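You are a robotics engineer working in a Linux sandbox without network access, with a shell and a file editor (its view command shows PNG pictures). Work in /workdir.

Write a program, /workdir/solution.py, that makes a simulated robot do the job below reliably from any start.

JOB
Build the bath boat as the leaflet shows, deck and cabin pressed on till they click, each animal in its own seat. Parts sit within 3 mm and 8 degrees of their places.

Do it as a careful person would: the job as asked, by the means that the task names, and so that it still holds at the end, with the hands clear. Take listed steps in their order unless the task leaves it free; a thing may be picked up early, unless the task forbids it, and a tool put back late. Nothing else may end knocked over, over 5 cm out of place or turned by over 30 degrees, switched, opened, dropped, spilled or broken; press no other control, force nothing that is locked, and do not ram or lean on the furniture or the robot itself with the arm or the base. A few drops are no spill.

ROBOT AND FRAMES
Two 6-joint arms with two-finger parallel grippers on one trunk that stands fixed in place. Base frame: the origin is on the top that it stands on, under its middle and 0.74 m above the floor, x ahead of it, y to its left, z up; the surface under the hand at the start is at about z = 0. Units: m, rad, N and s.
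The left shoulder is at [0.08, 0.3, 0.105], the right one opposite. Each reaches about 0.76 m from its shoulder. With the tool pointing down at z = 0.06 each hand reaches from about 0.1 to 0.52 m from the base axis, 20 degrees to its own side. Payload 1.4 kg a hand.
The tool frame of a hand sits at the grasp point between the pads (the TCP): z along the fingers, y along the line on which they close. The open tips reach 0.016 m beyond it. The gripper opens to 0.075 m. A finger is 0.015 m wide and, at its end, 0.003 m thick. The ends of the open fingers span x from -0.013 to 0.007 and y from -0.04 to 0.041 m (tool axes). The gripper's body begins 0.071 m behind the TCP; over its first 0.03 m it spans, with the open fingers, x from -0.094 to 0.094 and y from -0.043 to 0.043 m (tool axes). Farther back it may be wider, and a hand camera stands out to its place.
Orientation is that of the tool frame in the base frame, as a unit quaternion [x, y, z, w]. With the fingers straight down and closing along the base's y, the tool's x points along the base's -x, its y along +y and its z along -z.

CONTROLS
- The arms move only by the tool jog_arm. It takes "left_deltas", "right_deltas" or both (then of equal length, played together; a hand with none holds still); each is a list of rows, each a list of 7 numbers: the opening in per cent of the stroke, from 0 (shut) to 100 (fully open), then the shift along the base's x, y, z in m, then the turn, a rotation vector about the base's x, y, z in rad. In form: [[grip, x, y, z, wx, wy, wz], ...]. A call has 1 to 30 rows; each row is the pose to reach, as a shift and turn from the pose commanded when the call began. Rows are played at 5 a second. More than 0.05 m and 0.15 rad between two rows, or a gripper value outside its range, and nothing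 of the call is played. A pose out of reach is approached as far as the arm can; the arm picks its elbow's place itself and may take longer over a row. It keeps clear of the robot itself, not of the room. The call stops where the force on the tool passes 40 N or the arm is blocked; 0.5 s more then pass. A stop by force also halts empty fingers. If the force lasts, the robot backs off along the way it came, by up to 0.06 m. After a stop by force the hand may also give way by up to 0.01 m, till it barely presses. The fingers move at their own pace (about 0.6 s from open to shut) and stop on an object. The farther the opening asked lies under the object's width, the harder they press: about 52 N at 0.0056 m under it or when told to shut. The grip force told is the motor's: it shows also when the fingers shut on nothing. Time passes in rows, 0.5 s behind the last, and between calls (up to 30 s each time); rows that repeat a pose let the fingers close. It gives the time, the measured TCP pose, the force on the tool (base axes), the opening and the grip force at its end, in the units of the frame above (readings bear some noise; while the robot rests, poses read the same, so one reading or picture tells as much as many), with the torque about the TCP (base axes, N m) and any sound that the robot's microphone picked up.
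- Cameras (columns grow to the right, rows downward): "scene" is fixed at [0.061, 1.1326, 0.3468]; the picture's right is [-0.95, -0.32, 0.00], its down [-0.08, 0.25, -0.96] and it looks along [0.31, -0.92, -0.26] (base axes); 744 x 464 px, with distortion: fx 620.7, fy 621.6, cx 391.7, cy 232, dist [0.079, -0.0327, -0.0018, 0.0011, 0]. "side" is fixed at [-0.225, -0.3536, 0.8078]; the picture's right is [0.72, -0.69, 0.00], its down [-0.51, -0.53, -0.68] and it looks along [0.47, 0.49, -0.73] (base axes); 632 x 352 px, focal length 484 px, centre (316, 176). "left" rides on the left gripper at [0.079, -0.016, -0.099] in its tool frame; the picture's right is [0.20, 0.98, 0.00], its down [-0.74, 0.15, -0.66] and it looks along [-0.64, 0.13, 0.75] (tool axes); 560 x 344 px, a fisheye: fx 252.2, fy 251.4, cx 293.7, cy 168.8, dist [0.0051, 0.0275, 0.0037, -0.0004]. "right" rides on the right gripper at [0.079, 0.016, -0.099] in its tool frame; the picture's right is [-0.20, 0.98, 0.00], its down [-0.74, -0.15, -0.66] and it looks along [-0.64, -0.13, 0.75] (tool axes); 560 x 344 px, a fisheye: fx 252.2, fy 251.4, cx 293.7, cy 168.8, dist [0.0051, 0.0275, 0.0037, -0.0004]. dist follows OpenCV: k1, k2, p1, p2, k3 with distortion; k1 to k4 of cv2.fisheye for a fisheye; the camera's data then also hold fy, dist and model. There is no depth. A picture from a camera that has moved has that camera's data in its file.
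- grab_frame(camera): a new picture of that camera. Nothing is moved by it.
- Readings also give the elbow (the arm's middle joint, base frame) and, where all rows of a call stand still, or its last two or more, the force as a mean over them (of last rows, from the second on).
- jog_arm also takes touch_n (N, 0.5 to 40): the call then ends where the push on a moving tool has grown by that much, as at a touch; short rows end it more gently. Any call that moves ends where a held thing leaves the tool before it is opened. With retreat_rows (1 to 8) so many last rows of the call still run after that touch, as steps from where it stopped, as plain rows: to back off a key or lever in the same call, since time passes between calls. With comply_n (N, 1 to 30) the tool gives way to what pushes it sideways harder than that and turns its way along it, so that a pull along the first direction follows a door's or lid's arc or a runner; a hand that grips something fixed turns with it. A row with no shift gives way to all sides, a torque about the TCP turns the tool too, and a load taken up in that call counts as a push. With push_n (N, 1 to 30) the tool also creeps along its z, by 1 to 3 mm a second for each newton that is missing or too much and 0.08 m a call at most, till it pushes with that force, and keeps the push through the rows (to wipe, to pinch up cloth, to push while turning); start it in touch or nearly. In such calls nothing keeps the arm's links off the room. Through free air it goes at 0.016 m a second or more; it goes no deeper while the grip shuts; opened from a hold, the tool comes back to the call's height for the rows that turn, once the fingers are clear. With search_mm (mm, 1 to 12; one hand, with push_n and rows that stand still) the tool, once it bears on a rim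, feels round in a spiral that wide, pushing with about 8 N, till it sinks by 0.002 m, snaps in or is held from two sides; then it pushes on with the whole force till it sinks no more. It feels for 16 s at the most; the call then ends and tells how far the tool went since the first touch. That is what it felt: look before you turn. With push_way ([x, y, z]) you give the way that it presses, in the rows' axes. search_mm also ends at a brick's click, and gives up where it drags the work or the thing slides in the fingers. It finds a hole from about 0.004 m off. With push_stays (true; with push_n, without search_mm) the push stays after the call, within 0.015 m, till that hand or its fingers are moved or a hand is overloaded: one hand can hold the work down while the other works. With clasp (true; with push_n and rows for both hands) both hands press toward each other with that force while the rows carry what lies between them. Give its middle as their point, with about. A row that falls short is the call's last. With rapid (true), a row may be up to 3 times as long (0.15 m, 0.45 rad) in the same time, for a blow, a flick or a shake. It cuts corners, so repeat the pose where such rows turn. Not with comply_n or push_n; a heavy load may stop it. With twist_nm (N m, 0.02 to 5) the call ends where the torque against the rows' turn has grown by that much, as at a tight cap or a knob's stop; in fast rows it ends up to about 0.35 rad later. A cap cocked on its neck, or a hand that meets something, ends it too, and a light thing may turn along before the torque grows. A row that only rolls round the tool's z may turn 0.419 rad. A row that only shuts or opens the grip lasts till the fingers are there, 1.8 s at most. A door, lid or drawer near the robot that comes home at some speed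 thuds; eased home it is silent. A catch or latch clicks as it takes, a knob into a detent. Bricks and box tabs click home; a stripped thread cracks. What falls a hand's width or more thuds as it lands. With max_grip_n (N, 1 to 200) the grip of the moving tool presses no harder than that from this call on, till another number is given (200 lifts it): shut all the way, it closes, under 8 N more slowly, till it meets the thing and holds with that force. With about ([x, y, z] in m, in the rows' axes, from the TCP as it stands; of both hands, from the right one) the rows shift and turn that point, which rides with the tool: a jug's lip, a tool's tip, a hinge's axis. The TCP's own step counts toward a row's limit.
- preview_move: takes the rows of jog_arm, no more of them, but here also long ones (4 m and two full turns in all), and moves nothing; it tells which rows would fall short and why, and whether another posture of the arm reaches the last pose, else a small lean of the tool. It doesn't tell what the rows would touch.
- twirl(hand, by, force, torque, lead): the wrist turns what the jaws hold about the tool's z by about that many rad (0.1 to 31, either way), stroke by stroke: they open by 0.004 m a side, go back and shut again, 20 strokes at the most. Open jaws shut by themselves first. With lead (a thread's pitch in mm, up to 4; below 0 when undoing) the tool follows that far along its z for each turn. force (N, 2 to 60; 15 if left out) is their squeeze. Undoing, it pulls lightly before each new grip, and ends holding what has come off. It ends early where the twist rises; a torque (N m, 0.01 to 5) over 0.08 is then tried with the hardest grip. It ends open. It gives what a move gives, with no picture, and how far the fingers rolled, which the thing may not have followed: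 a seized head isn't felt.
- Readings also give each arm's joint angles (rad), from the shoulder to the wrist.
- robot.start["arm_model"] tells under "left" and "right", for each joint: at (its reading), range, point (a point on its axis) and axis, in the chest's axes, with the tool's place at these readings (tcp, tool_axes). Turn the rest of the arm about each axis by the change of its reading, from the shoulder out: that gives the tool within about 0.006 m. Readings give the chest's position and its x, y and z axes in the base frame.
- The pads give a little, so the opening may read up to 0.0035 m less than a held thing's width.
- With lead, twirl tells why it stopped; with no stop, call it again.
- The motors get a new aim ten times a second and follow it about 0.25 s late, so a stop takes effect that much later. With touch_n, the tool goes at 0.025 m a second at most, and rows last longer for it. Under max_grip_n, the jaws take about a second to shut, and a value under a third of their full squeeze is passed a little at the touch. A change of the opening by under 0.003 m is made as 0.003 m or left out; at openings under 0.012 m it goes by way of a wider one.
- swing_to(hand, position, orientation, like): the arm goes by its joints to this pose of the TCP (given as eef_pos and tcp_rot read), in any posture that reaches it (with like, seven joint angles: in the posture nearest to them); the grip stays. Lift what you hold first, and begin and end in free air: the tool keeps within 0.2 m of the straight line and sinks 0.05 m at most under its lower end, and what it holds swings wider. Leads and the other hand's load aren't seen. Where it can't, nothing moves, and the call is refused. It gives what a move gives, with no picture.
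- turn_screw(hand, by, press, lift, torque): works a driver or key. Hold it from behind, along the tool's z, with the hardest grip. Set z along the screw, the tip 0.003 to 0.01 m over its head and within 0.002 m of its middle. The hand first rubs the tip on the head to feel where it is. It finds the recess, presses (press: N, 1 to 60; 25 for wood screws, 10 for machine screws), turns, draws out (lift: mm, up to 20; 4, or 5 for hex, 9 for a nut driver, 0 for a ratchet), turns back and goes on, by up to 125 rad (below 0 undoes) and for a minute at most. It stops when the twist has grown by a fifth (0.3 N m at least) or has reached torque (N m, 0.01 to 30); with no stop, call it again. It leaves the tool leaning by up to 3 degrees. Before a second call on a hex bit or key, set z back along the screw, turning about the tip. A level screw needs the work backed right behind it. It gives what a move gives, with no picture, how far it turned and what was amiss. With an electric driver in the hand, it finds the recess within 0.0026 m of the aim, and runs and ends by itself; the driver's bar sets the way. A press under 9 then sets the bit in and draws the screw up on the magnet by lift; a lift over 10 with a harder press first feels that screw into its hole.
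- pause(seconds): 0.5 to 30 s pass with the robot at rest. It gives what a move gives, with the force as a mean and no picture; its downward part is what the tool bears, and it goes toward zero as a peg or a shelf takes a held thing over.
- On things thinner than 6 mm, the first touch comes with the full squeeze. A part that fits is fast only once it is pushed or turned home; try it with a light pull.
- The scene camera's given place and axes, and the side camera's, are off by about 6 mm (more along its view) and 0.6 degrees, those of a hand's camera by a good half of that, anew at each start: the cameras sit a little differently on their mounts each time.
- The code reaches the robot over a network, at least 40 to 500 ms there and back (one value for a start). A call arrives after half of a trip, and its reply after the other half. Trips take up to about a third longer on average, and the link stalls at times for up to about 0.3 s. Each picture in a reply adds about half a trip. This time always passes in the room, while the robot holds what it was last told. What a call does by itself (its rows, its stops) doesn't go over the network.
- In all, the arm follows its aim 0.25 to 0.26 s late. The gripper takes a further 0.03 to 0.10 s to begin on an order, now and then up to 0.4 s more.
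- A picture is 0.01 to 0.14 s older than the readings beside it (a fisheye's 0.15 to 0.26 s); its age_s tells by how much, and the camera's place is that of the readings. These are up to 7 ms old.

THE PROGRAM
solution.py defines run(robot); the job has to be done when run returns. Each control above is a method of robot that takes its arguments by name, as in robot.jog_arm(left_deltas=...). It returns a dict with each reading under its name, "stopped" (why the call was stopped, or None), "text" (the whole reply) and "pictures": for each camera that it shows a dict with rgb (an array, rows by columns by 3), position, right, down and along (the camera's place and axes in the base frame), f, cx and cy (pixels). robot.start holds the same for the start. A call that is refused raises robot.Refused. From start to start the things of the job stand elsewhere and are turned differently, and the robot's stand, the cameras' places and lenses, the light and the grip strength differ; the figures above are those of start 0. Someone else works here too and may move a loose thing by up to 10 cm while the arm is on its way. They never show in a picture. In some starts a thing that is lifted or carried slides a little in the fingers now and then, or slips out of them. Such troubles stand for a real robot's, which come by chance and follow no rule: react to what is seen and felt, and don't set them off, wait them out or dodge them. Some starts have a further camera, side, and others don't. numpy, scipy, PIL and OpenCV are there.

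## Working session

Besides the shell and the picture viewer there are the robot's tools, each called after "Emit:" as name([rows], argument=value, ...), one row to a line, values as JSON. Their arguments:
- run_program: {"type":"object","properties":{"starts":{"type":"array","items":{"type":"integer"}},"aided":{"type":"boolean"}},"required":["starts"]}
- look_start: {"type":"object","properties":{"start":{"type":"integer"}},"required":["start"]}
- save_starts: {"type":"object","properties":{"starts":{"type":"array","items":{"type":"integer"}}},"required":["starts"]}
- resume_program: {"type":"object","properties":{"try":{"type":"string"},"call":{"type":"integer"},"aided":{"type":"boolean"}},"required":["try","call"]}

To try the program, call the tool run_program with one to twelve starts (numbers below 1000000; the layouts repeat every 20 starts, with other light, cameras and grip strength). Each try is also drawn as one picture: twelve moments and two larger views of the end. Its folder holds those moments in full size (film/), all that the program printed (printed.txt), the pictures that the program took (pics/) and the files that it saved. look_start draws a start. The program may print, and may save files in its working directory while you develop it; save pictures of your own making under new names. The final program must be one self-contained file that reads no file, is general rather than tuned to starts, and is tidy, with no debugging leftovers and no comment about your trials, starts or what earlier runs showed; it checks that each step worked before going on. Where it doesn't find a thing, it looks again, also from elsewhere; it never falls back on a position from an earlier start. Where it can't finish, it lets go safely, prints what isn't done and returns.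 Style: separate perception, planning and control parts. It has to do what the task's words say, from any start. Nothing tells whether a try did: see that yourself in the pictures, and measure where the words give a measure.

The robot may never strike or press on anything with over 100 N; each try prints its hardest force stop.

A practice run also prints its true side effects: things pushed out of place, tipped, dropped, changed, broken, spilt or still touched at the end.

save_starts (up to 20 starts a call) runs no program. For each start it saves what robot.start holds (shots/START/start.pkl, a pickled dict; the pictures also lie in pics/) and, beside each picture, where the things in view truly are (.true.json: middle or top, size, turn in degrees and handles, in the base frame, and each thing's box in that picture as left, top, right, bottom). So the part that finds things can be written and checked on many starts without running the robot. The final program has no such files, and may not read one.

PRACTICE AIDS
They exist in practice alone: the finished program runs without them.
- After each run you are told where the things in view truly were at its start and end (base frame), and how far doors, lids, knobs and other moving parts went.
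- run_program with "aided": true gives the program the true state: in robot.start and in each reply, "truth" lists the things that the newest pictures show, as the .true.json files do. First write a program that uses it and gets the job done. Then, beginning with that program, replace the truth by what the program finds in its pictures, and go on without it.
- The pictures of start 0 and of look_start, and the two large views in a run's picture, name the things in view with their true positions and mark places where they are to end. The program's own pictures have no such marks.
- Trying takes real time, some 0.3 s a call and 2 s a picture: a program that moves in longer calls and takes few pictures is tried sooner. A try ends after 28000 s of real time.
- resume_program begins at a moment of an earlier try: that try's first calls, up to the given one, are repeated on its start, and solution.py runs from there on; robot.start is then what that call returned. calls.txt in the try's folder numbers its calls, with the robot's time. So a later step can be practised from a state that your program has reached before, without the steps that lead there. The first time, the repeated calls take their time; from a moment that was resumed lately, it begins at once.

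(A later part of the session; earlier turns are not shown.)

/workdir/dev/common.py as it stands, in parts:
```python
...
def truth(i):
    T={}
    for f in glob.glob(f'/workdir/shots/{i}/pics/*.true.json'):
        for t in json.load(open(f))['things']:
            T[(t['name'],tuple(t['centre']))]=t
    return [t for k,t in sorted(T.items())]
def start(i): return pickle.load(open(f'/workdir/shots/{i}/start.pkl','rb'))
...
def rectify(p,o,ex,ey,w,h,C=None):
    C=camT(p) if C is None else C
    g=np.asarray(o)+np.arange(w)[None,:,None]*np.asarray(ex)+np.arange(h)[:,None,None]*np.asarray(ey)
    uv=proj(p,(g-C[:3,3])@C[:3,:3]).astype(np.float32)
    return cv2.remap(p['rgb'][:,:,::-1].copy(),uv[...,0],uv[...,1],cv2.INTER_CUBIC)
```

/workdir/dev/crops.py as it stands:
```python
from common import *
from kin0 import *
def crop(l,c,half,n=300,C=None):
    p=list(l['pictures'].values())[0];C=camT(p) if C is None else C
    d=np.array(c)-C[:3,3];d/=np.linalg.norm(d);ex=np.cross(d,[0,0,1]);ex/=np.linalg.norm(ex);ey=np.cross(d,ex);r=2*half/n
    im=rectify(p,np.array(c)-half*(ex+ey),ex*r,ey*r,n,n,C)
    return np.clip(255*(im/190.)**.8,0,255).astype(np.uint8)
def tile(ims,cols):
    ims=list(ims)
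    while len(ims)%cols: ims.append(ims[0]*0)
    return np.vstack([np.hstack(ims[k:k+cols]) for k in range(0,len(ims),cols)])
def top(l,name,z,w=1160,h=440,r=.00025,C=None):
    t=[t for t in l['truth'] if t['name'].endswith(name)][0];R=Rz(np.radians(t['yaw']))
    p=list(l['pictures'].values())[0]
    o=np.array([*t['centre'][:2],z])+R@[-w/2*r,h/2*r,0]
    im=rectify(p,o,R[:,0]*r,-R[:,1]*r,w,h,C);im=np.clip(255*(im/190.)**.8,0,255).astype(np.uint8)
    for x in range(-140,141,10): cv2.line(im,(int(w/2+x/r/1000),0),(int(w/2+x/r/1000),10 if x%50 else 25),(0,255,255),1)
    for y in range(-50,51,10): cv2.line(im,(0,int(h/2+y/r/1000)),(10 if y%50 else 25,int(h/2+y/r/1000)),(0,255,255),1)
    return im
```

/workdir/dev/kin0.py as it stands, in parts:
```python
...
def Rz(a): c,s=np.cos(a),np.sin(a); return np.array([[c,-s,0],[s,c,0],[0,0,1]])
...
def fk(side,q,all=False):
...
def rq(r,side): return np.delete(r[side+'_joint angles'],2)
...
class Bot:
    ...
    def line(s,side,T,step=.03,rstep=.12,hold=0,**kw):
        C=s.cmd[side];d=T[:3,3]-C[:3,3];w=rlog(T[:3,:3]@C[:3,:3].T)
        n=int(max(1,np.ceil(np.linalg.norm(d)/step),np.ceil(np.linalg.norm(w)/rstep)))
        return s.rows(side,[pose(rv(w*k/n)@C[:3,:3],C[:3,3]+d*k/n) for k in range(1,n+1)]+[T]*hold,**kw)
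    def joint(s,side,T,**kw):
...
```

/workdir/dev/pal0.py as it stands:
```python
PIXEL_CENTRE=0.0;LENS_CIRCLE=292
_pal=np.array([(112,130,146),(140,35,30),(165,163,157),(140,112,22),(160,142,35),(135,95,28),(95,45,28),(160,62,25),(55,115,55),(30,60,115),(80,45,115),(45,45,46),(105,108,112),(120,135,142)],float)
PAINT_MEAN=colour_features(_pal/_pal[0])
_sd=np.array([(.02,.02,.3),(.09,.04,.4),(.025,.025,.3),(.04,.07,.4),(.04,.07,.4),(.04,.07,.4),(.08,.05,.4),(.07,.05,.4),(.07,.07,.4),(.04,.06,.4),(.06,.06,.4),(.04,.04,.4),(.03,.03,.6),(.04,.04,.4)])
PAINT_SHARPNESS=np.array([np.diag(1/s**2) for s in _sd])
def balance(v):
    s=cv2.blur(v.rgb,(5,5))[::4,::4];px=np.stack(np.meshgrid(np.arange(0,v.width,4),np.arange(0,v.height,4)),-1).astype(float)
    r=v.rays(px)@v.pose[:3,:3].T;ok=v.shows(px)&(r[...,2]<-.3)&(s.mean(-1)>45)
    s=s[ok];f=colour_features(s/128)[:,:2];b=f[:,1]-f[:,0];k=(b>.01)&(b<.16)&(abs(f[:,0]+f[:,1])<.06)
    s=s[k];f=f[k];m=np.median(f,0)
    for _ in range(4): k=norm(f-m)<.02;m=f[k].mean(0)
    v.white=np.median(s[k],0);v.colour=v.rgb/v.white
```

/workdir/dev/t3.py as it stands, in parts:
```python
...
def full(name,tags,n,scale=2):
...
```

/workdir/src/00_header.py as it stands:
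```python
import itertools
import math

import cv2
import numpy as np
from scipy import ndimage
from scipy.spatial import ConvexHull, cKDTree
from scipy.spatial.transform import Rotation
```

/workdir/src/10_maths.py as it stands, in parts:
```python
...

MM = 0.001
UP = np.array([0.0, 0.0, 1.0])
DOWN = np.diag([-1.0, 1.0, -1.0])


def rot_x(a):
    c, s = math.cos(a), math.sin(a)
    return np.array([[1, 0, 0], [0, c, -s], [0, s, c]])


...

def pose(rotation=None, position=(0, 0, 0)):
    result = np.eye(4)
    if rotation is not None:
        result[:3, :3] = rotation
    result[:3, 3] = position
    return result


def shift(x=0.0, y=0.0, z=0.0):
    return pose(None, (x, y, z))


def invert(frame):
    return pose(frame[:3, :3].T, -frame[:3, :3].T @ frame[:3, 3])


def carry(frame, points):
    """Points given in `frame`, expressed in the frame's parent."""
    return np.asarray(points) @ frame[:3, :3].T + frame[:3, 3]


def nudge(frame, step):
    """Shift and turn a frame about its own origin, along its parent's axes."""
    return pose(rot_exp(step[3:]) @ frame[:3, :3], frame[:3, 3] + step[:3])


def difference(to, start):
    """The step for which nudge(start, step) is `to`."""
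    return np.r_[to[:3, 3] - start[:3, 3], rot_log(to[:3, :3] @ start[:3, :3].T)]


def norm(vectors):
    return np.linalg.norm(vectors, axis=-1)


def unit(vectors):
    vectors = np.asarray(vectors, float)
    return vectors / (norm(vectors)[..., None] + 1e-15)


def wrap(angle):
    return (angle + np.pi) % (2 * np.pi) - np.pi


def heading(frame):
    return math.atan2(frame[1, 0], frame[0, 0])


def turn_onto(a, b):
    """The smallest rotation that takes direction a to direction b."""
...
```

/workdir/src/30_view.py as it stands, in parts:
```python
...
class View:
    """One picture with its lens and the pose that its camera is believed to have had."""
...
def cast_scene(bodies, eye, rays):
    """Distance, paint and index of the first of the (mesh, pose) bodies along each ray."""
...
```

```bash
cd /workdir && python3 - <<'E'
s=open('src/10_maths.py').read()
s=s.replace('''def pose(rotation=None, position=(0, 0, 0)):
    result = np.eye(4)
    if rotation is not None:
        result[:3, :3] = rotation
    result[:3, 3] = position
    return result
''','''def pose(rotation=None, position=(0, 0, 0)):
    """One frame, or a stack of them."""
    rotation = np.eye(3) if rotation is None else rotation
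    stack = np.broadcast_shapes(np.shape(rotation)[:-2], np.shape(position)[:-1])
    result = np.zeros(stack + (4, 4))
    result[..., :3, :3], result[..., :3, 3], result[..., 3, 3] = rotation, position, 1
    return result
''')
a=s.index('def rot_x');b=s.index('def pose')
s=s[:a]+'''def rot_about(axis, angle):
    i, j = (axis + 1) % 3, (axis + 2) % 3
    result = np.zeros(np.shape(angle) + (3, 3))
    result[..., axis, axis] = 1
    result[..., i, i] = result[..., j, j] = np.cos(angle)
    result[..., j, i] = np.sin(angle)
    result[..., i, j] = -result[..., j, i]
    return result


rot_x, rot_y, rot_z = (functools.partial(rot_about, axis) for axis in range(3))


def rot_exp(vector):
    return Rotation.from_rotvec(np.array(vector, float)).as_matrix()


def rot_log(matrix):
    return Rotation.from_matrix(matrix).as_rotvec()


'''+s[b:]
a=s.index('def invert');b=s.index('def norm')
s=s[:a]+'''def invert(frame):
    back = frame[..., :3, :3].swapaxes(-1, -2)
    return pose(back, -(back @ frame[..., :3, 3:])[..., 0])


def carry(frame, points):
    """Points given in `frame`, expressed in the frame's parent."""
    origin = frame[:3, 3] if frame.ndim == 2 else frame[..., None, :3, 3]
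    return np.asarray(points) @ frame[..., :3, :3].swapaxes(-1, -2) + origin


def nudge(frame, step):
    """Shift and turn a frame about its own origin, along its parent's axes."""
    return pose(rot_exp(step[..., 3:]) @ frame[..., :3, :3], frame[..., :3, 3] + step[..., :3])


def difference(to, start):
    """The step for which nudge(start, step) is `to`."""
    turn = rot_log(to[..., :3, :3] @ start[..., :3, :3].swapaxes(-1, -2))
    return np.concatenate([to[..., :3, 3] - start[..., :3, 3], turn], -1)


def lever(axes, arm):
    """How a step along `axes` at one point moves a frame that lies `arm` away from it."""
    result = np.zeros((6, 6))
    result[:3, :3] = result[3:, 3:] = axes
    result[:3, 3:] = np.cross(axes.T, arm).T
    return result


def spread(millimetres, degrees):
    """Covariance of a pose from its standard deviations."""
    return np.diag(np.r_[np.broadcast_to(millimetres, 3) * MM,
                         np.broadcast_to(degrees, 3) * DEG] ** 2)


'''+s[b:]
s=s.replace("MM = 0.001\n","MM = 0.001\nDEG = math.pi / 180\n")
s=s.replace('''def norm(vectors):
    return np.linalg.norm(vectors, axis=-1)
''','''def norm(vectors):
    return np.sqrt(np.einsum("...i,...i->...", vectors, vectors))
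''')
s=s.replace('''    return math.atan2(frame[1, 0], frame[0, 0])''','''    return np.arctan2(frame[..., 1, 0], frame[..., 0, 0])''')
open('src/10_maths.py','w').write(s)
s=open('src/00_header.py').read().replace("import itertools","import functools\nimport itertools")
open('src/00_header.py','w').write(s)
E
cat > src/20_mesh.py <<'E'
# ======================================================================================
# Models: meshes
# ======================================================================================

(TABLE, RED, WHITE, YELLOW, LEMON, OCHRE, BROWN, ORANGE, GREEN, BLUE, PURPLE, BLACK, STEEL,
 GLASS) = range(14)


def loft(rings, paint, tube=False):
    """A solid skinned over a stack of outlines (mm); a tube joins its last to its first."""
    rings = np.array(rings, float)
    if tube:
        rings = np.concatenate([rings, rings[:1]])
    else:
        ends = rings[[0, -1]].mean(1, keepdims=True) * np.ones_like(rings[:2])
        rings = np.concatenate([ends[:1], rings, ends[1:]])
    index = np.arange(rings[..., 0].size).reshape(rings.shape[:2])
    a, b = index[:-1], np.roll(index[:-1], -1, 1)
    c, d = np.roll(index[1:], -1, 1), index[1:]
    faces = np.stack([np.stack([a, b, c], -1), np.stack([a, c, d], -1)], 2).reshape(-1, 3)
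    return rings.reshape(-1, 3), faces, np.repeat(np.broadcast_to(paint, a.shape).ravel(), 2)


def at_height(outline, z):
    return np.c_[outline, np.full(len(outline), z)]


def rectangle(x0, x1, y0, y1):
    return np.array([(x0, y0), (x1, y0), (x1, y1), (x0, y1)], float)


def centred(length, width, x=0.0):
    return rectangle(x - length / 2, x + length / 2, -width / 2, width / 2)


def mirrored(half):
    """The whole of an outline of which the port half is given from stern to bow."""
    half = np.array(half, float)
    return np.concatenate([half * [1, -1], half[::-1]])


def inset(outline, distance):
    inward = unit(np.roll(outline, -1, 0) - outline) @ [[0, 1], [-1, 0]]
    before = np.roll(inward, 1, 0)
    return outline + distance * (inward + before) / (1 + np.sum(inward * before, 1))[:, None]


def prism(outline, z0, z1, paint):
    """An upright solid on any simple anticlockwise outline."""
    outline = np.array(outline, float)
    count = len(outline)
    left, cap = list(range(count)), []
    while len(left) > 2:
        for k in range(len(left)):
            ear = [left[k - 2], left[k - 1], left[k]]
            inward = (np.roll(outline[ear], -1, 0) - outline[ear]) @ [[0, 1], [-1, 0]]
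            depth = np.sum((outline[left, None] - outline[ear]) * inward, 2)
            if depth[k, 0] > 1e-6 and np.sum(depth.min(1) > -1e-6) == 3:
                cap.append(ear)
                left.remove(ear[1])
                break
    a, b, cap = np.arange(count), np.roll(np.arange(count), -1), np.array(cap)
    faces = np.concatenate([cap[:, ::-1], cap + count, np.c_[a, b, b + count],
                            np.c_[a, b + count, a + count]])
    corners = np.concatenate([at_height(outline, z0), at_height(outline, z1)])
    return corners, faces, np.full(len(faces), paint)


def hollow(outer, inner, z0, z1, paint):
    return loft([at_height(outer, z0), at_height(outer, z1), at_height(inner, z1),
                 at_height(inner, z0)], paint, tube=True)


def lathe(profile, paint, at=(0, 0, 0), sides=20, tube=False):
    """A solid of revolution from (radius, height) pairs."""
    angles = np.arange(sides) * 2 * np.pi / sides
    circle = np.c_[np.cos(angles), np.sin(angles)]
    return loft([at_height(circle * r, z) + at for r, z in profile], paint, tube)


def torus(radius, thickness, paint, sides=24, rounds=12):
    angles = np.arange(rounds) * 2 * np.pi / rounds
    profile = np.c_[radius + thickness * np.cos(angles), thickness * np.sin(angles)]
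    return lathe(profile, paint, sides=sides, tube=True)


def ball(centre, radii, paint, sides=16):
    angles = np.linspace(0, np.pi, sides // 2 + 1)[1:-1]
    corners, faces, paints = lathe(np.c_[np.sin(angles), -np.cos(angles)], paint, sides=sides)
    corners[:sides, 2], corners[-sides:, 2] = -1, 1
    return corners * radii + centre, faces, paints


def placed(solid, rotation, position=(0, 0, 0)):
    return solid[0] @ rotation.T + position, solid[1], solid[2]


def upended(solid, position=(0, 0, 0)):
    """A solid drawn in the x-y plane, stood up into the x-z plane."""
    return placed(solid, rot_x(np.pi / 2), position)


def rod(start, end, radii, paint, sides=8):
    way = np.subtract(end, start).astype(float)
    solid = lathe([(radii[0], 0), (radii[1], norm(way))], paint, sides=sides)
    return placed(solid, turn_onto(UP, way), start)


class Mesh:
    """A painted triangle mesh. Its `vague` solids fill space but promise no edges."""

    def __init__(self, solids, vague=(), spacing=2.0):
        corners, faces, paints, definite = [], [], [], []
        for index, (points, triangles, paint) in enumerate([*solids, *vague]):
            _, first, same = np.unique(points.round(4) + 0.0, axis=0, return_index=True,
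                                       return_inverse=True)
            triangles = first[same.ravel()][triangles]
            real = np.all(triangles != np.roll(triangles, 1, 1), 1)
            triangles = triangles[real]
            if np.linalg.det(points[triangles] - points.mean(0)).sum() < 0:
                triangles = triangles[:, ::-1]
            faces.append(triangles + sum(map(len, corners)))
            corners.append(points * MM)
            paints.append(paint[real])
            definite += [index < len(solids)] * len(triangles)
        self.corners, self.faces = np.concatenate(corners), np.concatenate(faces)
        self.paints = np.concatenate(paints)
        a, b, c = self.corners[self.faces].transpose(1, 0, 2)
        across = np.cross(b - a, c - a)
        self.normals, self.areas = unit(across), norm(across) / 2
        self.levels = np.sum(self.normals * a, 1)
        self.low, self.high = self.corners.min(0), self.corners.max(0)
        self.middle = (self.low + self.high) / 2
        self.radius = norm(self.corners - self.middle).max()
        self._sample_edges(spacing * MM, np.array(definite))
        self._looks = {}

    def _sample_edges(self, spacing, definite):
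        ends = np.sort(np.stack([self.faces, np.roll(self.faces, -1, 1)], -1).reshape(-1, 2), 1)
        order = np.lexsort(ends.T)
        ends, sides = ends[order][::2], (order // 3).reshape(-1, 2)
        bend = np.sum(self.normals[sides[:, 0]] * self.normals[sides[:, 1]], 1)
        border = self.paints[sides[:, 0]] != self.paints[sides[:, 1]]
        way = self.corners[ends[:, 1]] - self.corners[ends[:, 0]]
        wanted = ((bend < 0.9998) | border) & definite[sides[:, 0]]
        counts = np.where(wanted, np.ceil(norm(way) / spacing), 0).astype(int)
        edge = np.repeat(np.arange(len(ends)), counts)
        share = (np.arange(len(edge)) - (np.cumsum(counts) - counts)[edge] + 0.5) / counts[edge]
        self.edge_points = self.corners[ends[edge, 0]] + way[edge] * share[:, None]
        self.edge_ways = way[edge] / counts[edge, None]
        self.edge_faces = sides[edge]
        self.edge_sharp = ((bend < 0.6) | border)[edge]

    def outline_samples(self, eye):
        """Indices of the edge points that are a crease or an outline as seen from `eye`."""
        front = (self.normals @ eye > self.levels)[self.edge_faces]
        return np.flatnonzero((front[:, 0] != front[:, 1]) | (front[:, 0] & self.edge_sharp))

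    def cast(self, eye, rays):
        """Distance and paint of the first face that each unit ray from `eye` meets."""
        depth, paint = np.full(len(rays), np.inf), np.full(len(rays), TABLE)
        offset = self.middle - eye
        reach = offset @ offset - self.radius ** 2
        near = np.flatnonzero(rays @ offset > math.sqrt(reach) if reach > 0 else depth > 0)
        if len(near) == 0:
            return depth, paint
        front = np.flatnonzero(self.normals @ eye > self.levels + 1e-9)
        corners = self.corners[self.faces[front]] - eye
        walls = unit(np.cross(np.roll(corners, -1, 1), corners)).astype(np.float32)
        walls = np.ascontiguousarray(walls.transpose(1, 2, 0))
        for begin in range(0, len(near) if len(front) else 0, 512):
            chunk = near[begin:begin + 512]
            some = rays[chunk].astype(np.float32)
            inside = np.minimum(np.minimum(some @ walls[0], some @ walls[1]), some @ walls[2])
            ray, face = np.divmod(np.flatnonzero(inside > -1e-7), len(front))
            ray, face = chunk[ray], front[face]
            far = ((self.levels[face] - self.normals[face] @ eye)
                   / np.minimum(np.sum(self.normals[face] * rays[ray], 1), -1e-9))
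            order = np.argsort(-far)
            depth[ray[order]], paint[ray[order]] = far[order], self.paints[face[order]]
        return depth, paint

    def look_from(self, direction, count=120):
        """Evenly spread visible points, their paints and their whole area across a direction."""
        key = tuple(np.round(direction * 3.4).astype(int))
        if key not in self._looks:
            axes = turn_onto(UP, unit(key))
            flat = (self.corners - self.middle) @ axes[:, :2]
            low, size = flat.min(0), np.ptp(flat, axis=0)
            grid = low + size * (np.arange(4 * count)[:, None] * [0.754878, 0.569840] % 1)
            eye = self.middle + axes[:, 2]
            rays = unit(grid @ axes[:, :2].T - axes[:, 2])
            depth, paint = self.cast(eye, rays)
            hits = np.flatnonzero(np.isfinite(depth))
            area = size.prod() * len(hits) / len(rays)
            hits = np.resize(hits, count)
            self._looks[key] = eye + rays[hits] * depth[hits, None], paint[hits], area
        return self._looks[key]

    def skin(self, spacing):
        """Points that cover the whole surface, no farther apart than `spacing`."""
        points = [self.corners]
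        for a, b, c in self.corners[self.faces]:
            u, v = np.meshgrid(np.linspace(0, 1, int(max(norm(b - a), norm(c - a)) / spacing) + 2),
                               np.linspace(0, 1, int(norm(c - b) / spacing) + 2))
            points.append(a + u.reshape(-1, 1) * (b - a + v.reshape(-1, 1) * (c - b)))
        return np.concatenate(points)

    @functools.cached_property
    def _field(self):
        cell = 1 * MM
        low = self.low - 14 * cell
        solid = np.zeros(np.ceil((self.high - self.low) / cell).astype(int) + 29, bool)
        solid[tuple(np.round((self.skin(0.8 * cell) - low) / cell).astype(int).T)] = True
        empty = ~ndimage.binary_fill_holes(solid)
        return low, cell, (ndimage.distance_transform_edt(empty) * cell).astype(np.float32)

    def distance(self, points):
        """How far points lie from the solid; zero inside it."""
        low, cell, field = self._field
        at = (points - low) / cell
        within = np.clip(at, 0, np.array(field.shape) - 1)
        index = (within + 0.5).astype(np.intp)
        return field[index[..., 0], index[..., 1], index[..., 2]] + norm(at - within) * cell


E
cat > src/22_shapes.py <<'E'
# ======================================================================================
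# Models: the toy's parts, in mm; x points to the bow and z = 0 is a part's underside
# ======================================================================================

SEATS = {"lion": (64.1, 0), "giraffe": (22.1, 21.5), "fox": (22.1, -21.5)}
BOTH = (1, -1)


def hull_mesh():
    rim = mirrored([(-79, 45.5), (25, 45.5), (48, 44.2), (68, 41.6), (88, 36.6), (107, 28.5),
                    (122, 18.5), (132.1, 7.2)])
    keel = rim * [0.94, 0.84]
    keel[[0, -1], 0] = -71.7
    floor = inset(keel + (rim - keel) * 0.1, 2.5)
    cheek = [(-132.5, 19.4), (-78, 19.4), (-78, 40), (-101.6, 40), (-104, 35.9), (-104, 26.7),
             (-111.1, 26.7), (-111.1, 35.9), (-113.5, 40), (-132.5, 40)]
    return Mesh([loft([at_height(keel, 0), at_height(rim, 40), at_height(inset(rim, 2.5), 40),
                       at_height(floor, 4.1)], RED),
                 hollow(centred(50, 24.5, 9.1), centred(45, 19.5, 9.1), 4.1, 10, RED)]
                + [upended(prism(cheek, s * 37.5, s * 44.5, RED)) for s in BOTH])


def deck_mesh():
    side = [(25, 45.9), (48, 44.6), (68, 42), (88, 37.1), (107, 29.1), (122, 19.4), (132.9, 7.1)]
    seat = [(15.3, 9.3), (15.3, 16), (12.6, 16), (12.6, 9.3)]
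    return Mesh([prism(mirrored([(-78.9, 34.1), (-133, 34.1), (-133, 45.8)] + side), 5, 9.3, WHITE),
                 prism(centred(51.6, 39.4, -38.2), 9.3, 19.2, WHITE),
                 lathe([(4.8, 9.3), (4.8, 25.3)], WHITE, (107, 0, 0), 16)]
                + [lathe([(2.9, 9.3), (2.9, 23.2)], WHITE, (-107.1, s * 40, 0), 12) for s in BOTH]
                + [lathe(seat, WHITE, (x, y, 0), 24, True) for x, y in SEATS.values()],
                vague=[prism(inset(mirrored([(-78.9, 45.8)] + side), 5), 0, 5, WHITE)])


def ballast_mesh():
    return Mesh([prism(centred(43.2, 17), 0, 15.8, STEEL)])


def wheel_mesh():
    half = [(2.9, 44.6), (2.9, 36.8), (5.9, 36.8), (5.9, 21), (22.8, 21), (22.8, 18)]
    ends = [lathe([(r, s * y) for r, y in half], YELLOW, sides=28) for s in BOTH]
    paddles = lathe([(20, -18), (20, 18)], YELLOW)
    return Mesh([upended(end, (0, 0, 22.5)) for end in ends], [upended(paddles, (0, 0, 22.5))])


def hood_mesh():
    return Mesh([prism(centred(51.8, 91.9), 0, 15.6, GREEN)])


def cabin_mesh():
    holes = [((x, s * 23, 19.6), (x, s * 24.2, 19.6)) for x in (-17, 0, 17) for s in BOTH]
    holes += [((s * 29, y, 19.6), (s * 30.2, y, 19.6)) for y in (-10, 10) for s in BOTH]
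    return Mesh([hollow(centred(59.8, 47.8), centred(53.6, 41.6), 0, 33.4, BLUE)]
                + [rod(*ends, (5.9, 5.9), GLASS, 12) for ends in holes])


def roof_mesh():
    return Mesh([prism(centred(67.8, 53.6), 6.6, 10.8, WHITE)]
                + [lathe([(r, 10.8), (r, 23.2)], WHITE, (x, 0, 0), 16)
                   for x, r in ((-22.1, 4.8), (0, 2.8), (22.1, 4.8))],
                vague=[prism(centred(53, 41), 0, 6.6, WHITE)])


def funnel_mesh():
    profile = [(8.75, 0), (8.75, 25.9), (9.25, 25.9), (9.25, 34), (5.2, 34), (5.2, 0)]
    return Mesh([lathe(profile, np.array([[RED] + [BLACK] * 4 + [RED]]).T, sides=24, tube=True)])


def mast_mesh():
    return Mesh([lathe([(8.8, 0), (8.8, 13.5), (3.4, 18.4), (3.4, 66)], YELLOW),
                 ball((0, 0, 67.9), 4.5, YELLOW, 12),
                 upended(prism([(0, 46.9), (0, 64.9), (-24.8, 55.8)], -0.7, 0.7, PURPLE))])


def lifebuoy_mesh():
    stripes = np.where(np.arange(24) // 3 % 2, WHITE, ORANGE)
    return Mesh([placed(torus(10.8, 5, stripes), np.eye(3), (0, 0, 5))])


def animal(paint, neck, head, eye):
    return [lathe([(11.8, 0), (11.8, 19.5)] + neck, paint, sides=24),
            ball((0, 0, head), 12.05, paint)] + [ball(np.multiply(eye, (1, s, 1)), 1.4, BLACK, 6)
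                                                 for s in BOTH]


def lion_mesh():
    return Mesh(animal(OCHRE, [(7.75, 26.5)], 35.7, (10.5, 4.9, 39.6))
                + [ball((10, 0, 32.7), (3.5, 5, 3.8), WHITE, 10), ball((13.2, 0, 34.8), 1.7, BLACK, 6),
                   placed(torus(12.5, 5, BROWN, 16, 8), rot_y(np.pi / 2), (-2, 0, 35.7))])


def fox_mesh():
    return Mesh(animal(ORANGE, [(7.75, 26.5)], 35.7, (10.5, 4.9, 39.6))
                + [rod((8, 0, 33.3), (17.9, 0, 32.9), (6.9, 1.2), WHITE, 10),
                   ball((18.4, 0, 32.9), 1.6, BLACK, 6), ball((10, 0, 13.2), (2.2, 5.5, 4), WHITE, 10)]
                + [rod((0, s * 6.9, 44.8), (0, s * 8.9, 54.6), (3, 0.3), ORANGE) for s in BOTH])


def giraffe_mesh():
    solids = animal(LEMON, [(7.35, 27), (5.5, 50.6)], 57.6, (10.5, 4.9, 61.5))
    solids.append(ball((10, 0, 53.6), (7.2, 6.9, 5.5), WHITE, 10))
    for s in BOTH:
        solids += [ball((-0.9, s * 13.1, 63.7), (1.5, 3.5, 2), LEMON, 8),
                   rod((0, s * 3.5, 62), (0, s * 4.4, 72), (1.3, 1.8), BROWN, 6)]
    return Mesh(solids)


def leaflet_mesh():
    """The leaflet faces -x; it leans back on a stand."""
    board = [(-96.5, 0), (-93, 0), (59.5, 263), (56, 265)]
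    return Mesh([upended(prism(board, -210, 210, WHITE))], spacing=6,
                vague=[upended(prism([(-90, 0), (96.5, 0), (96.5, 3), (-90, 3)], -190, 190, WHITE)),
                       upended(prism([(-90, 0), (50, 0), (0, 155)], -140, 140, WHITE))])


E
cat > src/24_robot.py <<'E'
# ======================================================================================
# Models: the robot
# ======================================================================================

SIDES = {"left": 1, "right": -1}
UPPER_ARM, FOREARM, ELBOW_RISE, WRIST_DROP = 0.264, 0.245, 0.06, 0.074
WRIST_TO_TOOL = np.array([0.044, 0, 0.1663])
JOINT_LOW = np.array([-2.583, -1.535, 0.035, -1.535, 0.035, -2.059])
JOINT_HIGH = np.array([3.019, 2.059, 3.054, 1.535, 3.106, 2.059])
STROKE = 0.075
FINGER_TIP = 0.0157

FINGER_SECTIONS = [  # z, front and back x, inner and outer y at the front, inner y at the back
    (-56.7, 4.8, -80, 3.8, 25.3, 3.8), (-50.2, 4.8, -65.7, 3.2, 25.1, 3.8),
    (-11.2, 6.7, -29.2, 0.7, 7.1, 0.6), (15.7, 6.1, -5.5, -0.1, 2.7, -0.2)]


def finger_mesh(sign):
    return Mesh([loft([[(back, sign * heel, z), (front, sign * inner, z), (front, sign * outer, z),
                        (back, sign * (heel + outer) / 2, z)]
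                       for z, front, back, inner, outer, heel in FINGER_SECTIONS], BLACK)])


FINGERS = [finger_mesh(sign) for sign in BOTH]
PALM = Mesh([], [prism(rectangle(-94, 4, -64, 64), -84, -54, BLACK),
                 rod((-44, 0, -84), (-44, 0, -195), (31, 31), BLACK)])
LINKS = [
    Mesh([], [prism(centred(76, 204), -110, -100, BLACK), rod((0, 0, -105), (0, 0, -35), (42, 36), BLACK)]),
    Mesh([], [prism(centred(90, 76, 10), -40, 35, BLACK)]),
    Mesh([], [prism(centred(62, 62), 0, 200, WHITE), prism(centred(74, 74), 200, 298, BLACK)]),
    Mesh([], [prism(rectangle(50, 220, -28, 28), 32, 88, WHITE), prism(centred(90, 74, 15), -30, 92, BLACK)]),
    Mesh([], [prism(centred(66, 70), -35, 33, BLACK), rod((25, 0, -74), (98, 0, -74), (35, 35), BLACK)]),
]
POST = Mesh([], [rod((0, 0, 0), (0, 0, 45), (52, 52), WHITE), rod((0, 0, 45), (0, 0, 100), (42, 30), BLACK),
                 rod((0, 0, 80), (-250, 0, 560), (24, 24), BLACK)])


def foot_of(sign):
    return shift(0.06, 0.3 * sign, 0.105)


def link_frames(sign, q):
    """The frames of an ideal arm's foot, five links and tool, stacked on the third-last axis."""
    q = np.moveaxis(np.asarray(q), -1, 0)
    steps = [pose(rot_z(-sign * q[0])), pose(rot_y(q[1]), (0.02, 0, 0)),
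             pose(rot_y(q[2] - np.pi / 2), (0, 0, UPPER_ARM)),
             pose(rot_y(q[3] - np.pi / 2), (FOREARM, 0, ELBOW_RISE)),
             pose(rot_x(sign * (q[4] - np.pi / 2)), (0, 0, -WRIST_DROP)),
             pose(rot_z(sign * q[5])) @ pose(DOWN) @ pose(None, WRIST_TO_TOOL)]
    foot = np.broadcast_to(foot_of(sign), steps[0].shape)
    return np.stack(list(itertools.accumulate(steps, np.matmul, initial=foot)), -3)


def ideal_tool(sign, q):
    return link_frames(sign, q)[..., 6, :, :]


def ideal_joints(sign, tool):
    """The joints that take an ideal arm's tool to a pose; NaN where it is too far."""
    wrist = tool[..., :3, 3] - tool[..., :3, :3] @ WRIST_TO_TOOL - foot_of(sign)[:3, 3]
    bearing = np.arctan2(wrist[..., 1], wrist[..., 0])
    turn = rot_z(-bearing) @ tool[..., :3, :3] @ DOWN
    pitch = np.arctan2(turn[..., 0, 2], turn[..., 2, 2])
    out = norm(wrist[..., :2]) - 0.02 + WRIST_DROP * np.sin(pitch)
    up = wrist[..., 2] + WRIST_DROP * np.cos(pitch)
    lower_arm = math.hypot(FOREARM, ELBOW_RISE)
    cosine = (out ** 2 + up ** 2 - UPPER_ARM ** 2 - lower_arm ** 2) / (2 * UPPER_ARM * lower_arm)
    bend = np.arccos(np.where(np.abs(cosine) < 1, cosine, np.nan))
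    shoulder = np.arctan2(out, up) - np.arctan2(lower_arm * np.sin(bend),
                                                UPPER_ARM + lower_arm * cosine)
    elbow = bend + math.atan2(ELBOW_RISE, FOREARM)
    return np.stack([-sign * bearing, shoulder, elbow, wrap(pitch + np.pi - shoulder - elbow),
                     np.pi / 2 - sign * np.arcsin(np.clip(turn[..., 1, 2], -1, 1)),
                     sign * np.arctan2(turn[..., 1, 0], turn[..., 1, 1])], -1)


def joint_twists(sign, frames):
    """How each joint moves and turns the tool: a 6 x 6 matrix with a column for each."""
    axes = np.array([-sign * frames[1, :3, 2], frames[2, :3, 1], frames[3, :3, 1],
                     frames[4, :3, 1], sign * frames[5, :3, 0], -sign * frames[6, :3, 2]])
    pivots = frames[[1, 2, 3, 4, 5, 5], :3, 3]
    return np.c_[np.cross(axes, frames[6, :3, 3] - pivots), axes].T


def gravity_torques(sign, q):
    """The torque (N m) that the arm's own weight puts on each joint."""
    frames = link_frames(sign, q)
    twists, tool = joint_twists(sign, frames), frames[6, :3, 3]
    shoulder, elbow, forearm_end, wrist = frames[2:6, :3, 3]
    loads = [((shoulder + elbow) / 2, 1.4), ((elbow + forearm_end) / 2, 1.0),
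             ((forearm_end + wrist) / 2, 0.45), (wrist, 0.4), (carry(frames[6], (-0.03, 0, -0.1)), 0.8)]
    torques = np.zeros(6)
    for last, (centre, mass) in enumerate(loads, 2):
        weight = -9.81 * mass * UP
        torques[:last] += (np.r_[weight, np.cross(centre - tool, weight)] @ twists)[:last]
    return torques


E
cat > dev/load.py <<'E'
import os
os.environ.setdefault('OPENBLAS_NUM_THREADS','1')
import pickle,json,glob,time,sys
def _load(*files):
    for f in files: exec(compile(open('/workdir/'+f).read(),'/workdir/'+f,'exec'),globals())
_load('src/00_header.py','src/10_maths.py','src/20_mesh.py')
np.set_printoptions(precision=4,suppress=True,linewidth=170)
E
cd dev && cat > t5.py <<'E'
import load;load._load('src/22_shapes.py','src/24_robot.py','src/30_view.py','dev/pal0.py')
from load import *
from common import start,truth
from crops import tile
import kin0
q=np.array([.2,.3,1.5,1.1,1.4,.5]);print(abs(ideal_tool(-1,q)-kin0.fk('right',q)).max(),ideal_joints(-1,ideal_tool(-1,q)),gravity_torques(1,q))
ims=[];LE=leaflet_mesh()
for i,cam in ((0,'scene'),(1,'scene'),(9,'scene'),(10,'scene'),(13,'scene'),(5,'scene')):
    s=start(i);v=View(s['pictures'][cam]);B=[(POST,np.eye(4))]
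    for side,sg in SIDES.items():
        F=link_frames(sg,kin0.rq(s,side));B+=list(zip(LINKS,F))+[(PALM,F[6])]+[(FINGERS[k],F[6]@shift(y=g*.0375)) for k,g in enumerate(BOTH)]
    t=[t for t in truth(i) if 'leaflet' in t['name']][0];B.append((LE,pose(rot_z(np.radians(t['yaw']+90)),(*t['centre'][:2],0))))
    px=np.stack(np.meshgrid(np.arange(v.width),np.arange(v.height)),-1).astype(float);d,p,o=cast_scene(B,v.pose[:3,3],v.rays(px).reshape(-1,3)@v.pose[:3,:3].T)
    d=np.minimum(d,5).reshape(px.shape[:2]);e=(abs(np.diff(d,axis=0,prepend=5))>.012)|(abs(np.diff(d,axis=1,prepend=5))>.012)
    im=np.clip(255*(v.rgb[:,:,::-1]/190.)**.6,0,255).astype(np.uint8);im[e]=(0,0,255);ims.append(im)
cv2.imwrite('v/a.png',tile(ims,2))
E
python3 t5.py
```

```text
3.0531133177191805e-16 [0.2 0.3 1.5 1.1 1.4 0.5] [ 0.      8.1581  5.5942  0.2744  0.1363 -0.0285]Traceback (most recent call last):
  File "/workdir/dev/t5.py", line 12, in <module>
    t=[t for t in truth(i) if 'leaflet' in t['name']][0];B.append((LE,pose(rot_z(np.radians(t['yaw']+90)),(*t['centre'][:2],0))))
      ~~~~~~~~~~~~~~~~~~~~~~~~~~~~~~~~~~~~~~~~~~~~~~~^^^
IndexError: list index out of range
```

View /workdir/dev/v/a.png

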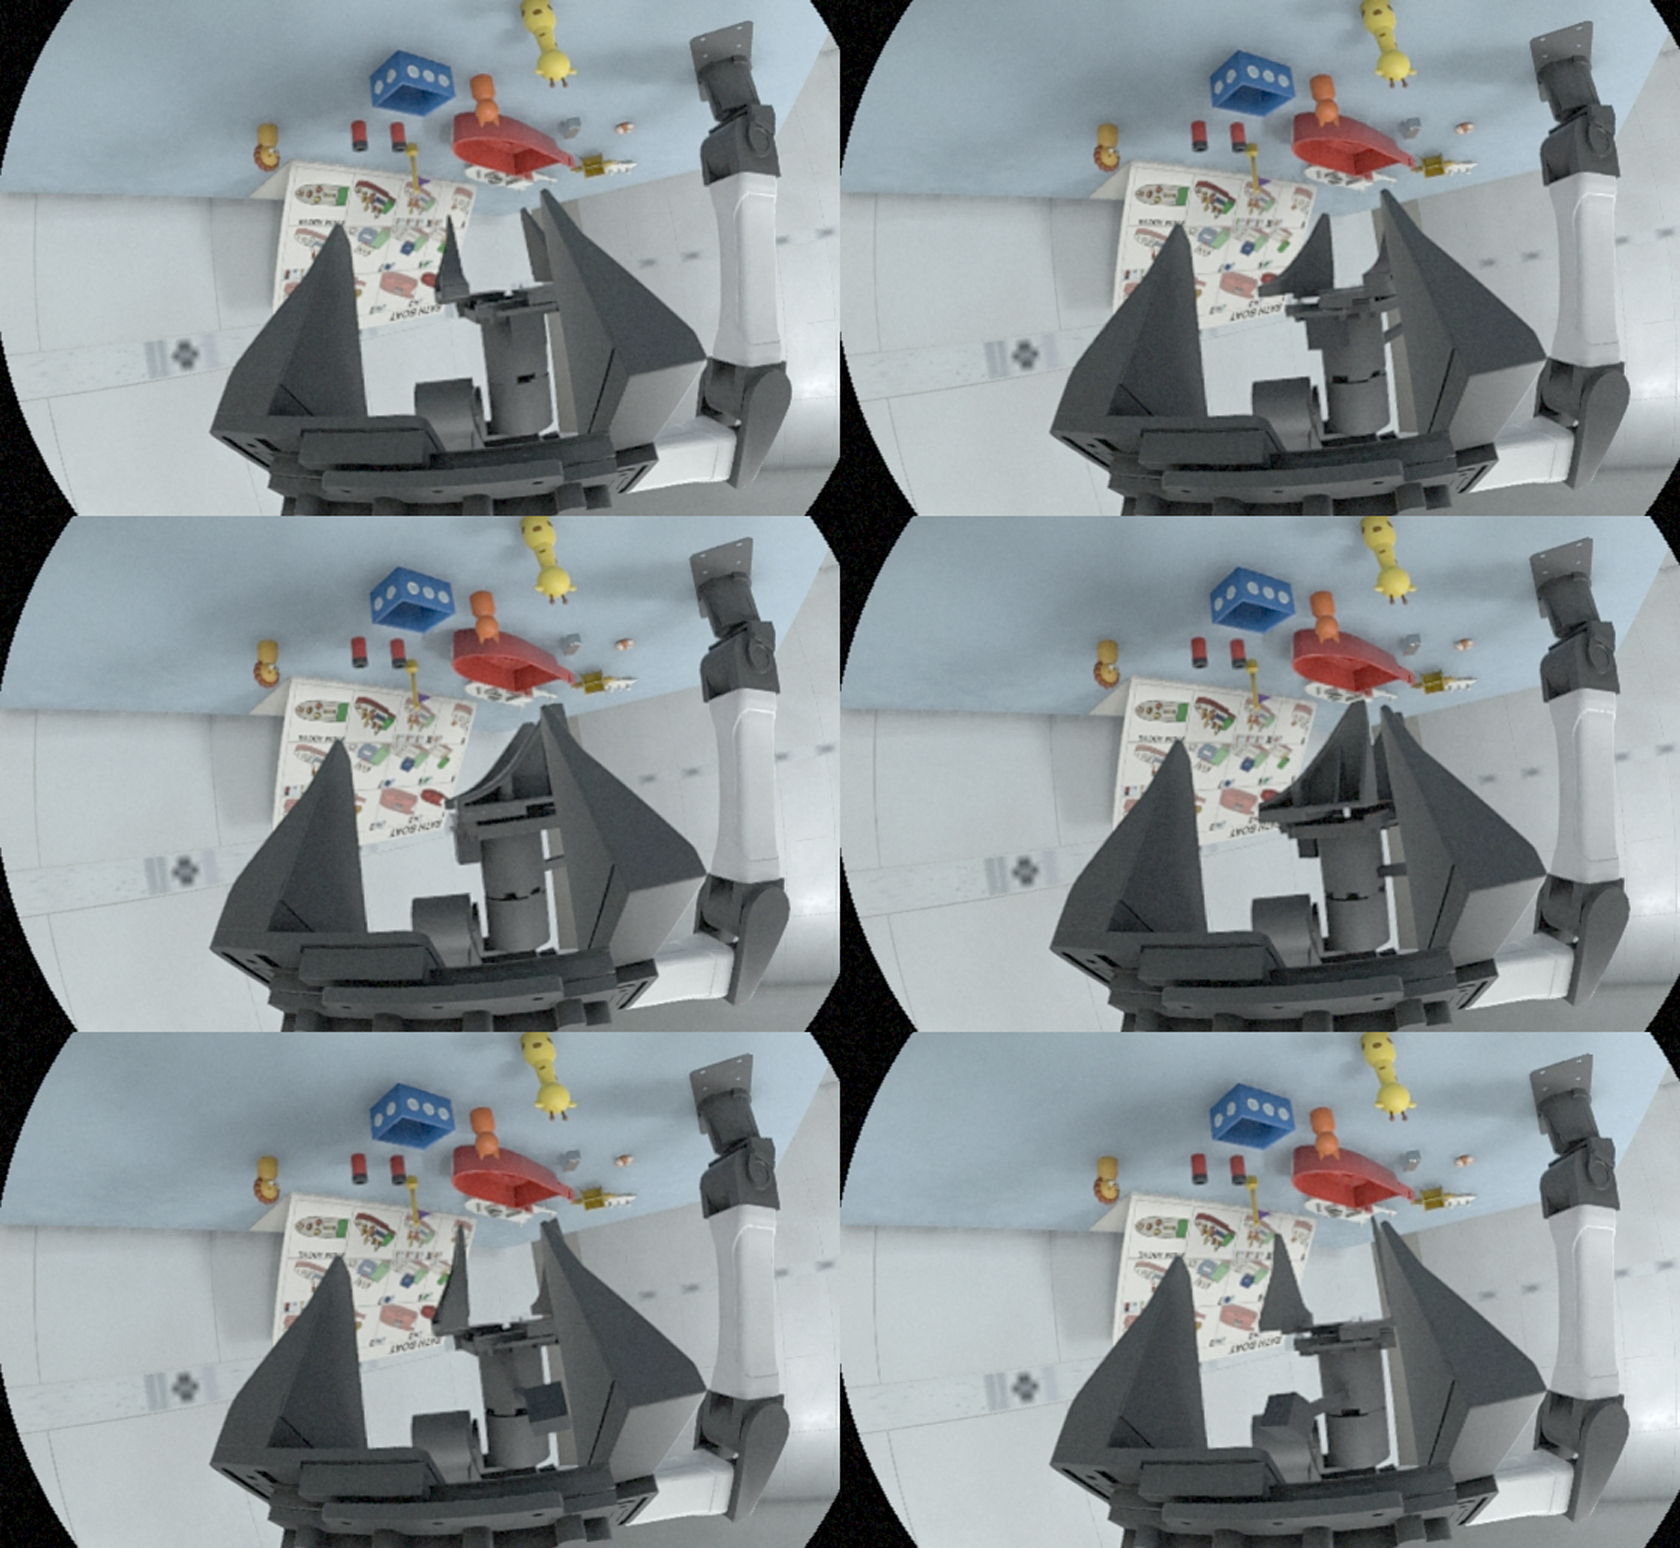

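```bash
cd /workdir/dev && python3 - <<'E'
s=open('t5.py').read()
s=s.replace("    t=[t for t in truth(i) if 'leaflet' in t['name']][0];B.append((LE,pose(rot_z(np.radians(t['yaw']+90)),(*t['centre'][:2],0))))","    B+=[(LE,pose(rot_z(np.radians(t['yaw']+90)),(*t['centre'][:2],0))) for t in truth(i) if 'leaflet' in t['name']]")
open('t5.py','w').write(s)
E
python3 t5.py
```

```text
3.0531133177191805e-16 [0.2 0.3 1.5 1.1 1.4 0.5] [ 0.      8.1581  5.5942  0.2744  0.1363 -0.0285]
```

View /workdir/dev/v/a.png

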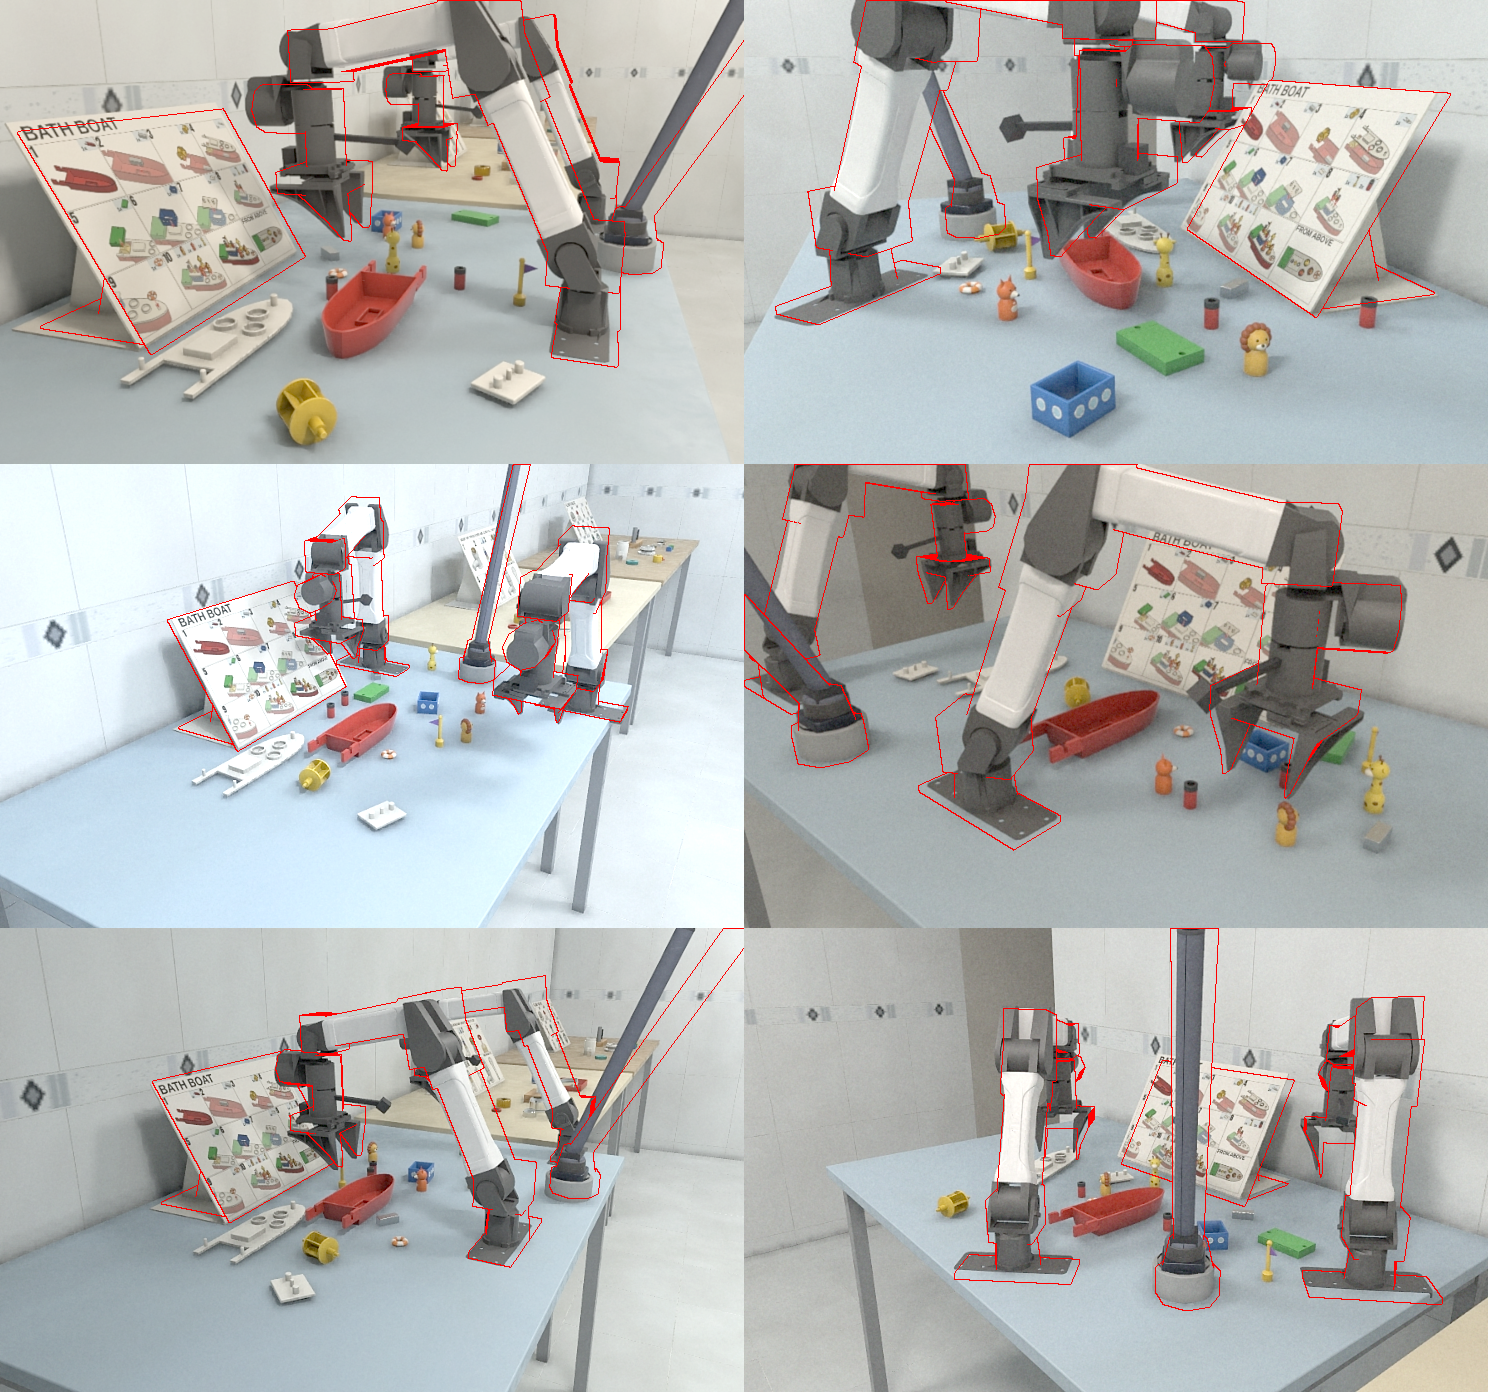

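```bash
cd /workdir/dev && sed -i 's/(-250, 0, 560), (24, 24)/(-175, 0, 560), (22, 22)/' ../src/24_robot.py && sed -i 's/(-90, 3)\], -190, 190/(-90, 3)], -210, 210/; s/(0, 155)\], -140, 140/(0, 155)], -150, 150/' ../src/22_shapes.py && cat > t6.py <<'E'
from common import *
from kin0 import *
from crops import tile
ims=[]
for i in range(20):
    s=start(i);T=truth(i);L=[t for t in T if 'leaflet' in t['name']]
    if not L: continue
    L=L[0];R=Rz(np.radians(L['yaw']+90));c=np.array([*L['centre'][:2],0]);r=.004
    o=c+R@[.3,.8,0];im=rectify(s['pictures']['scene'],o,-R[:,1]*r,-R[:,0]*r,400,280);im=np.clip(255*(im/190.)**.7,0,255).astype(np.uint8)
    def P(p): l=(np.array([p[0],p[1],0])-o)@R;return int(-l[1]/r),int(-l[0]/r)
    cv2.line(im,(0,50),(400,50),(0,0,255),1)
    for t in T: cv2.circle(im,P(t['centre']),2,(0,0,255),-1)
    for g in (1,-1): cv2.circle(im,P((.06,.3*g)),8,(0,255,0),1)
    cv2.putText(im,f"{i} yaw{L['yaw']+90:.0f}",(3,15),0,.5,(255,0,0),2);ims.append(im)
    print(i,L['yaw']+90,max((round(float(((np.array(t['centre'])-c)@R)[0]),3),t['name']) for t in T if t is not L))
cv2.imwrite('v/a.png',tile(ims,4))
E
python3 t6.py
```

```text
0 0.0 (-0.163, 'ballast weight')
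1 44.0 (-0.049, 'boat funnel')
2 -43.0 (-0.084, 'ballast weight')
3 -45.0 (-0.126, 'boat funnel')
4 -45.0 (-0.089, 'toy lion')
5 -42.0 (-0.172, 'ballast weight')
6 -47.0 (-0.012, 'toy fox')
7 -46.0 (-0.175, 'boat deck')
8 -52.0 (-0.1, 'boat funnel')
9 -89.0 (-0.127, 'ballast weight')
11 -45.0 (0.064, 'flag mast')
12 -46.0 (-0.062, 'toy lion')
13 2.0 (-0.176, 'toy lion')
14 -4.0 (-0.033, 'boat funnel')
15 1.0 (-0.099, 'boat cabin')
16 -45.0 (-0.008, 'boat funnel')
17 -45.0 (-0.152, 'toy fox')
18 -1.0 (-0.137, 'toy lion')
19 1.0 (-0.078, 'toy lion')
```

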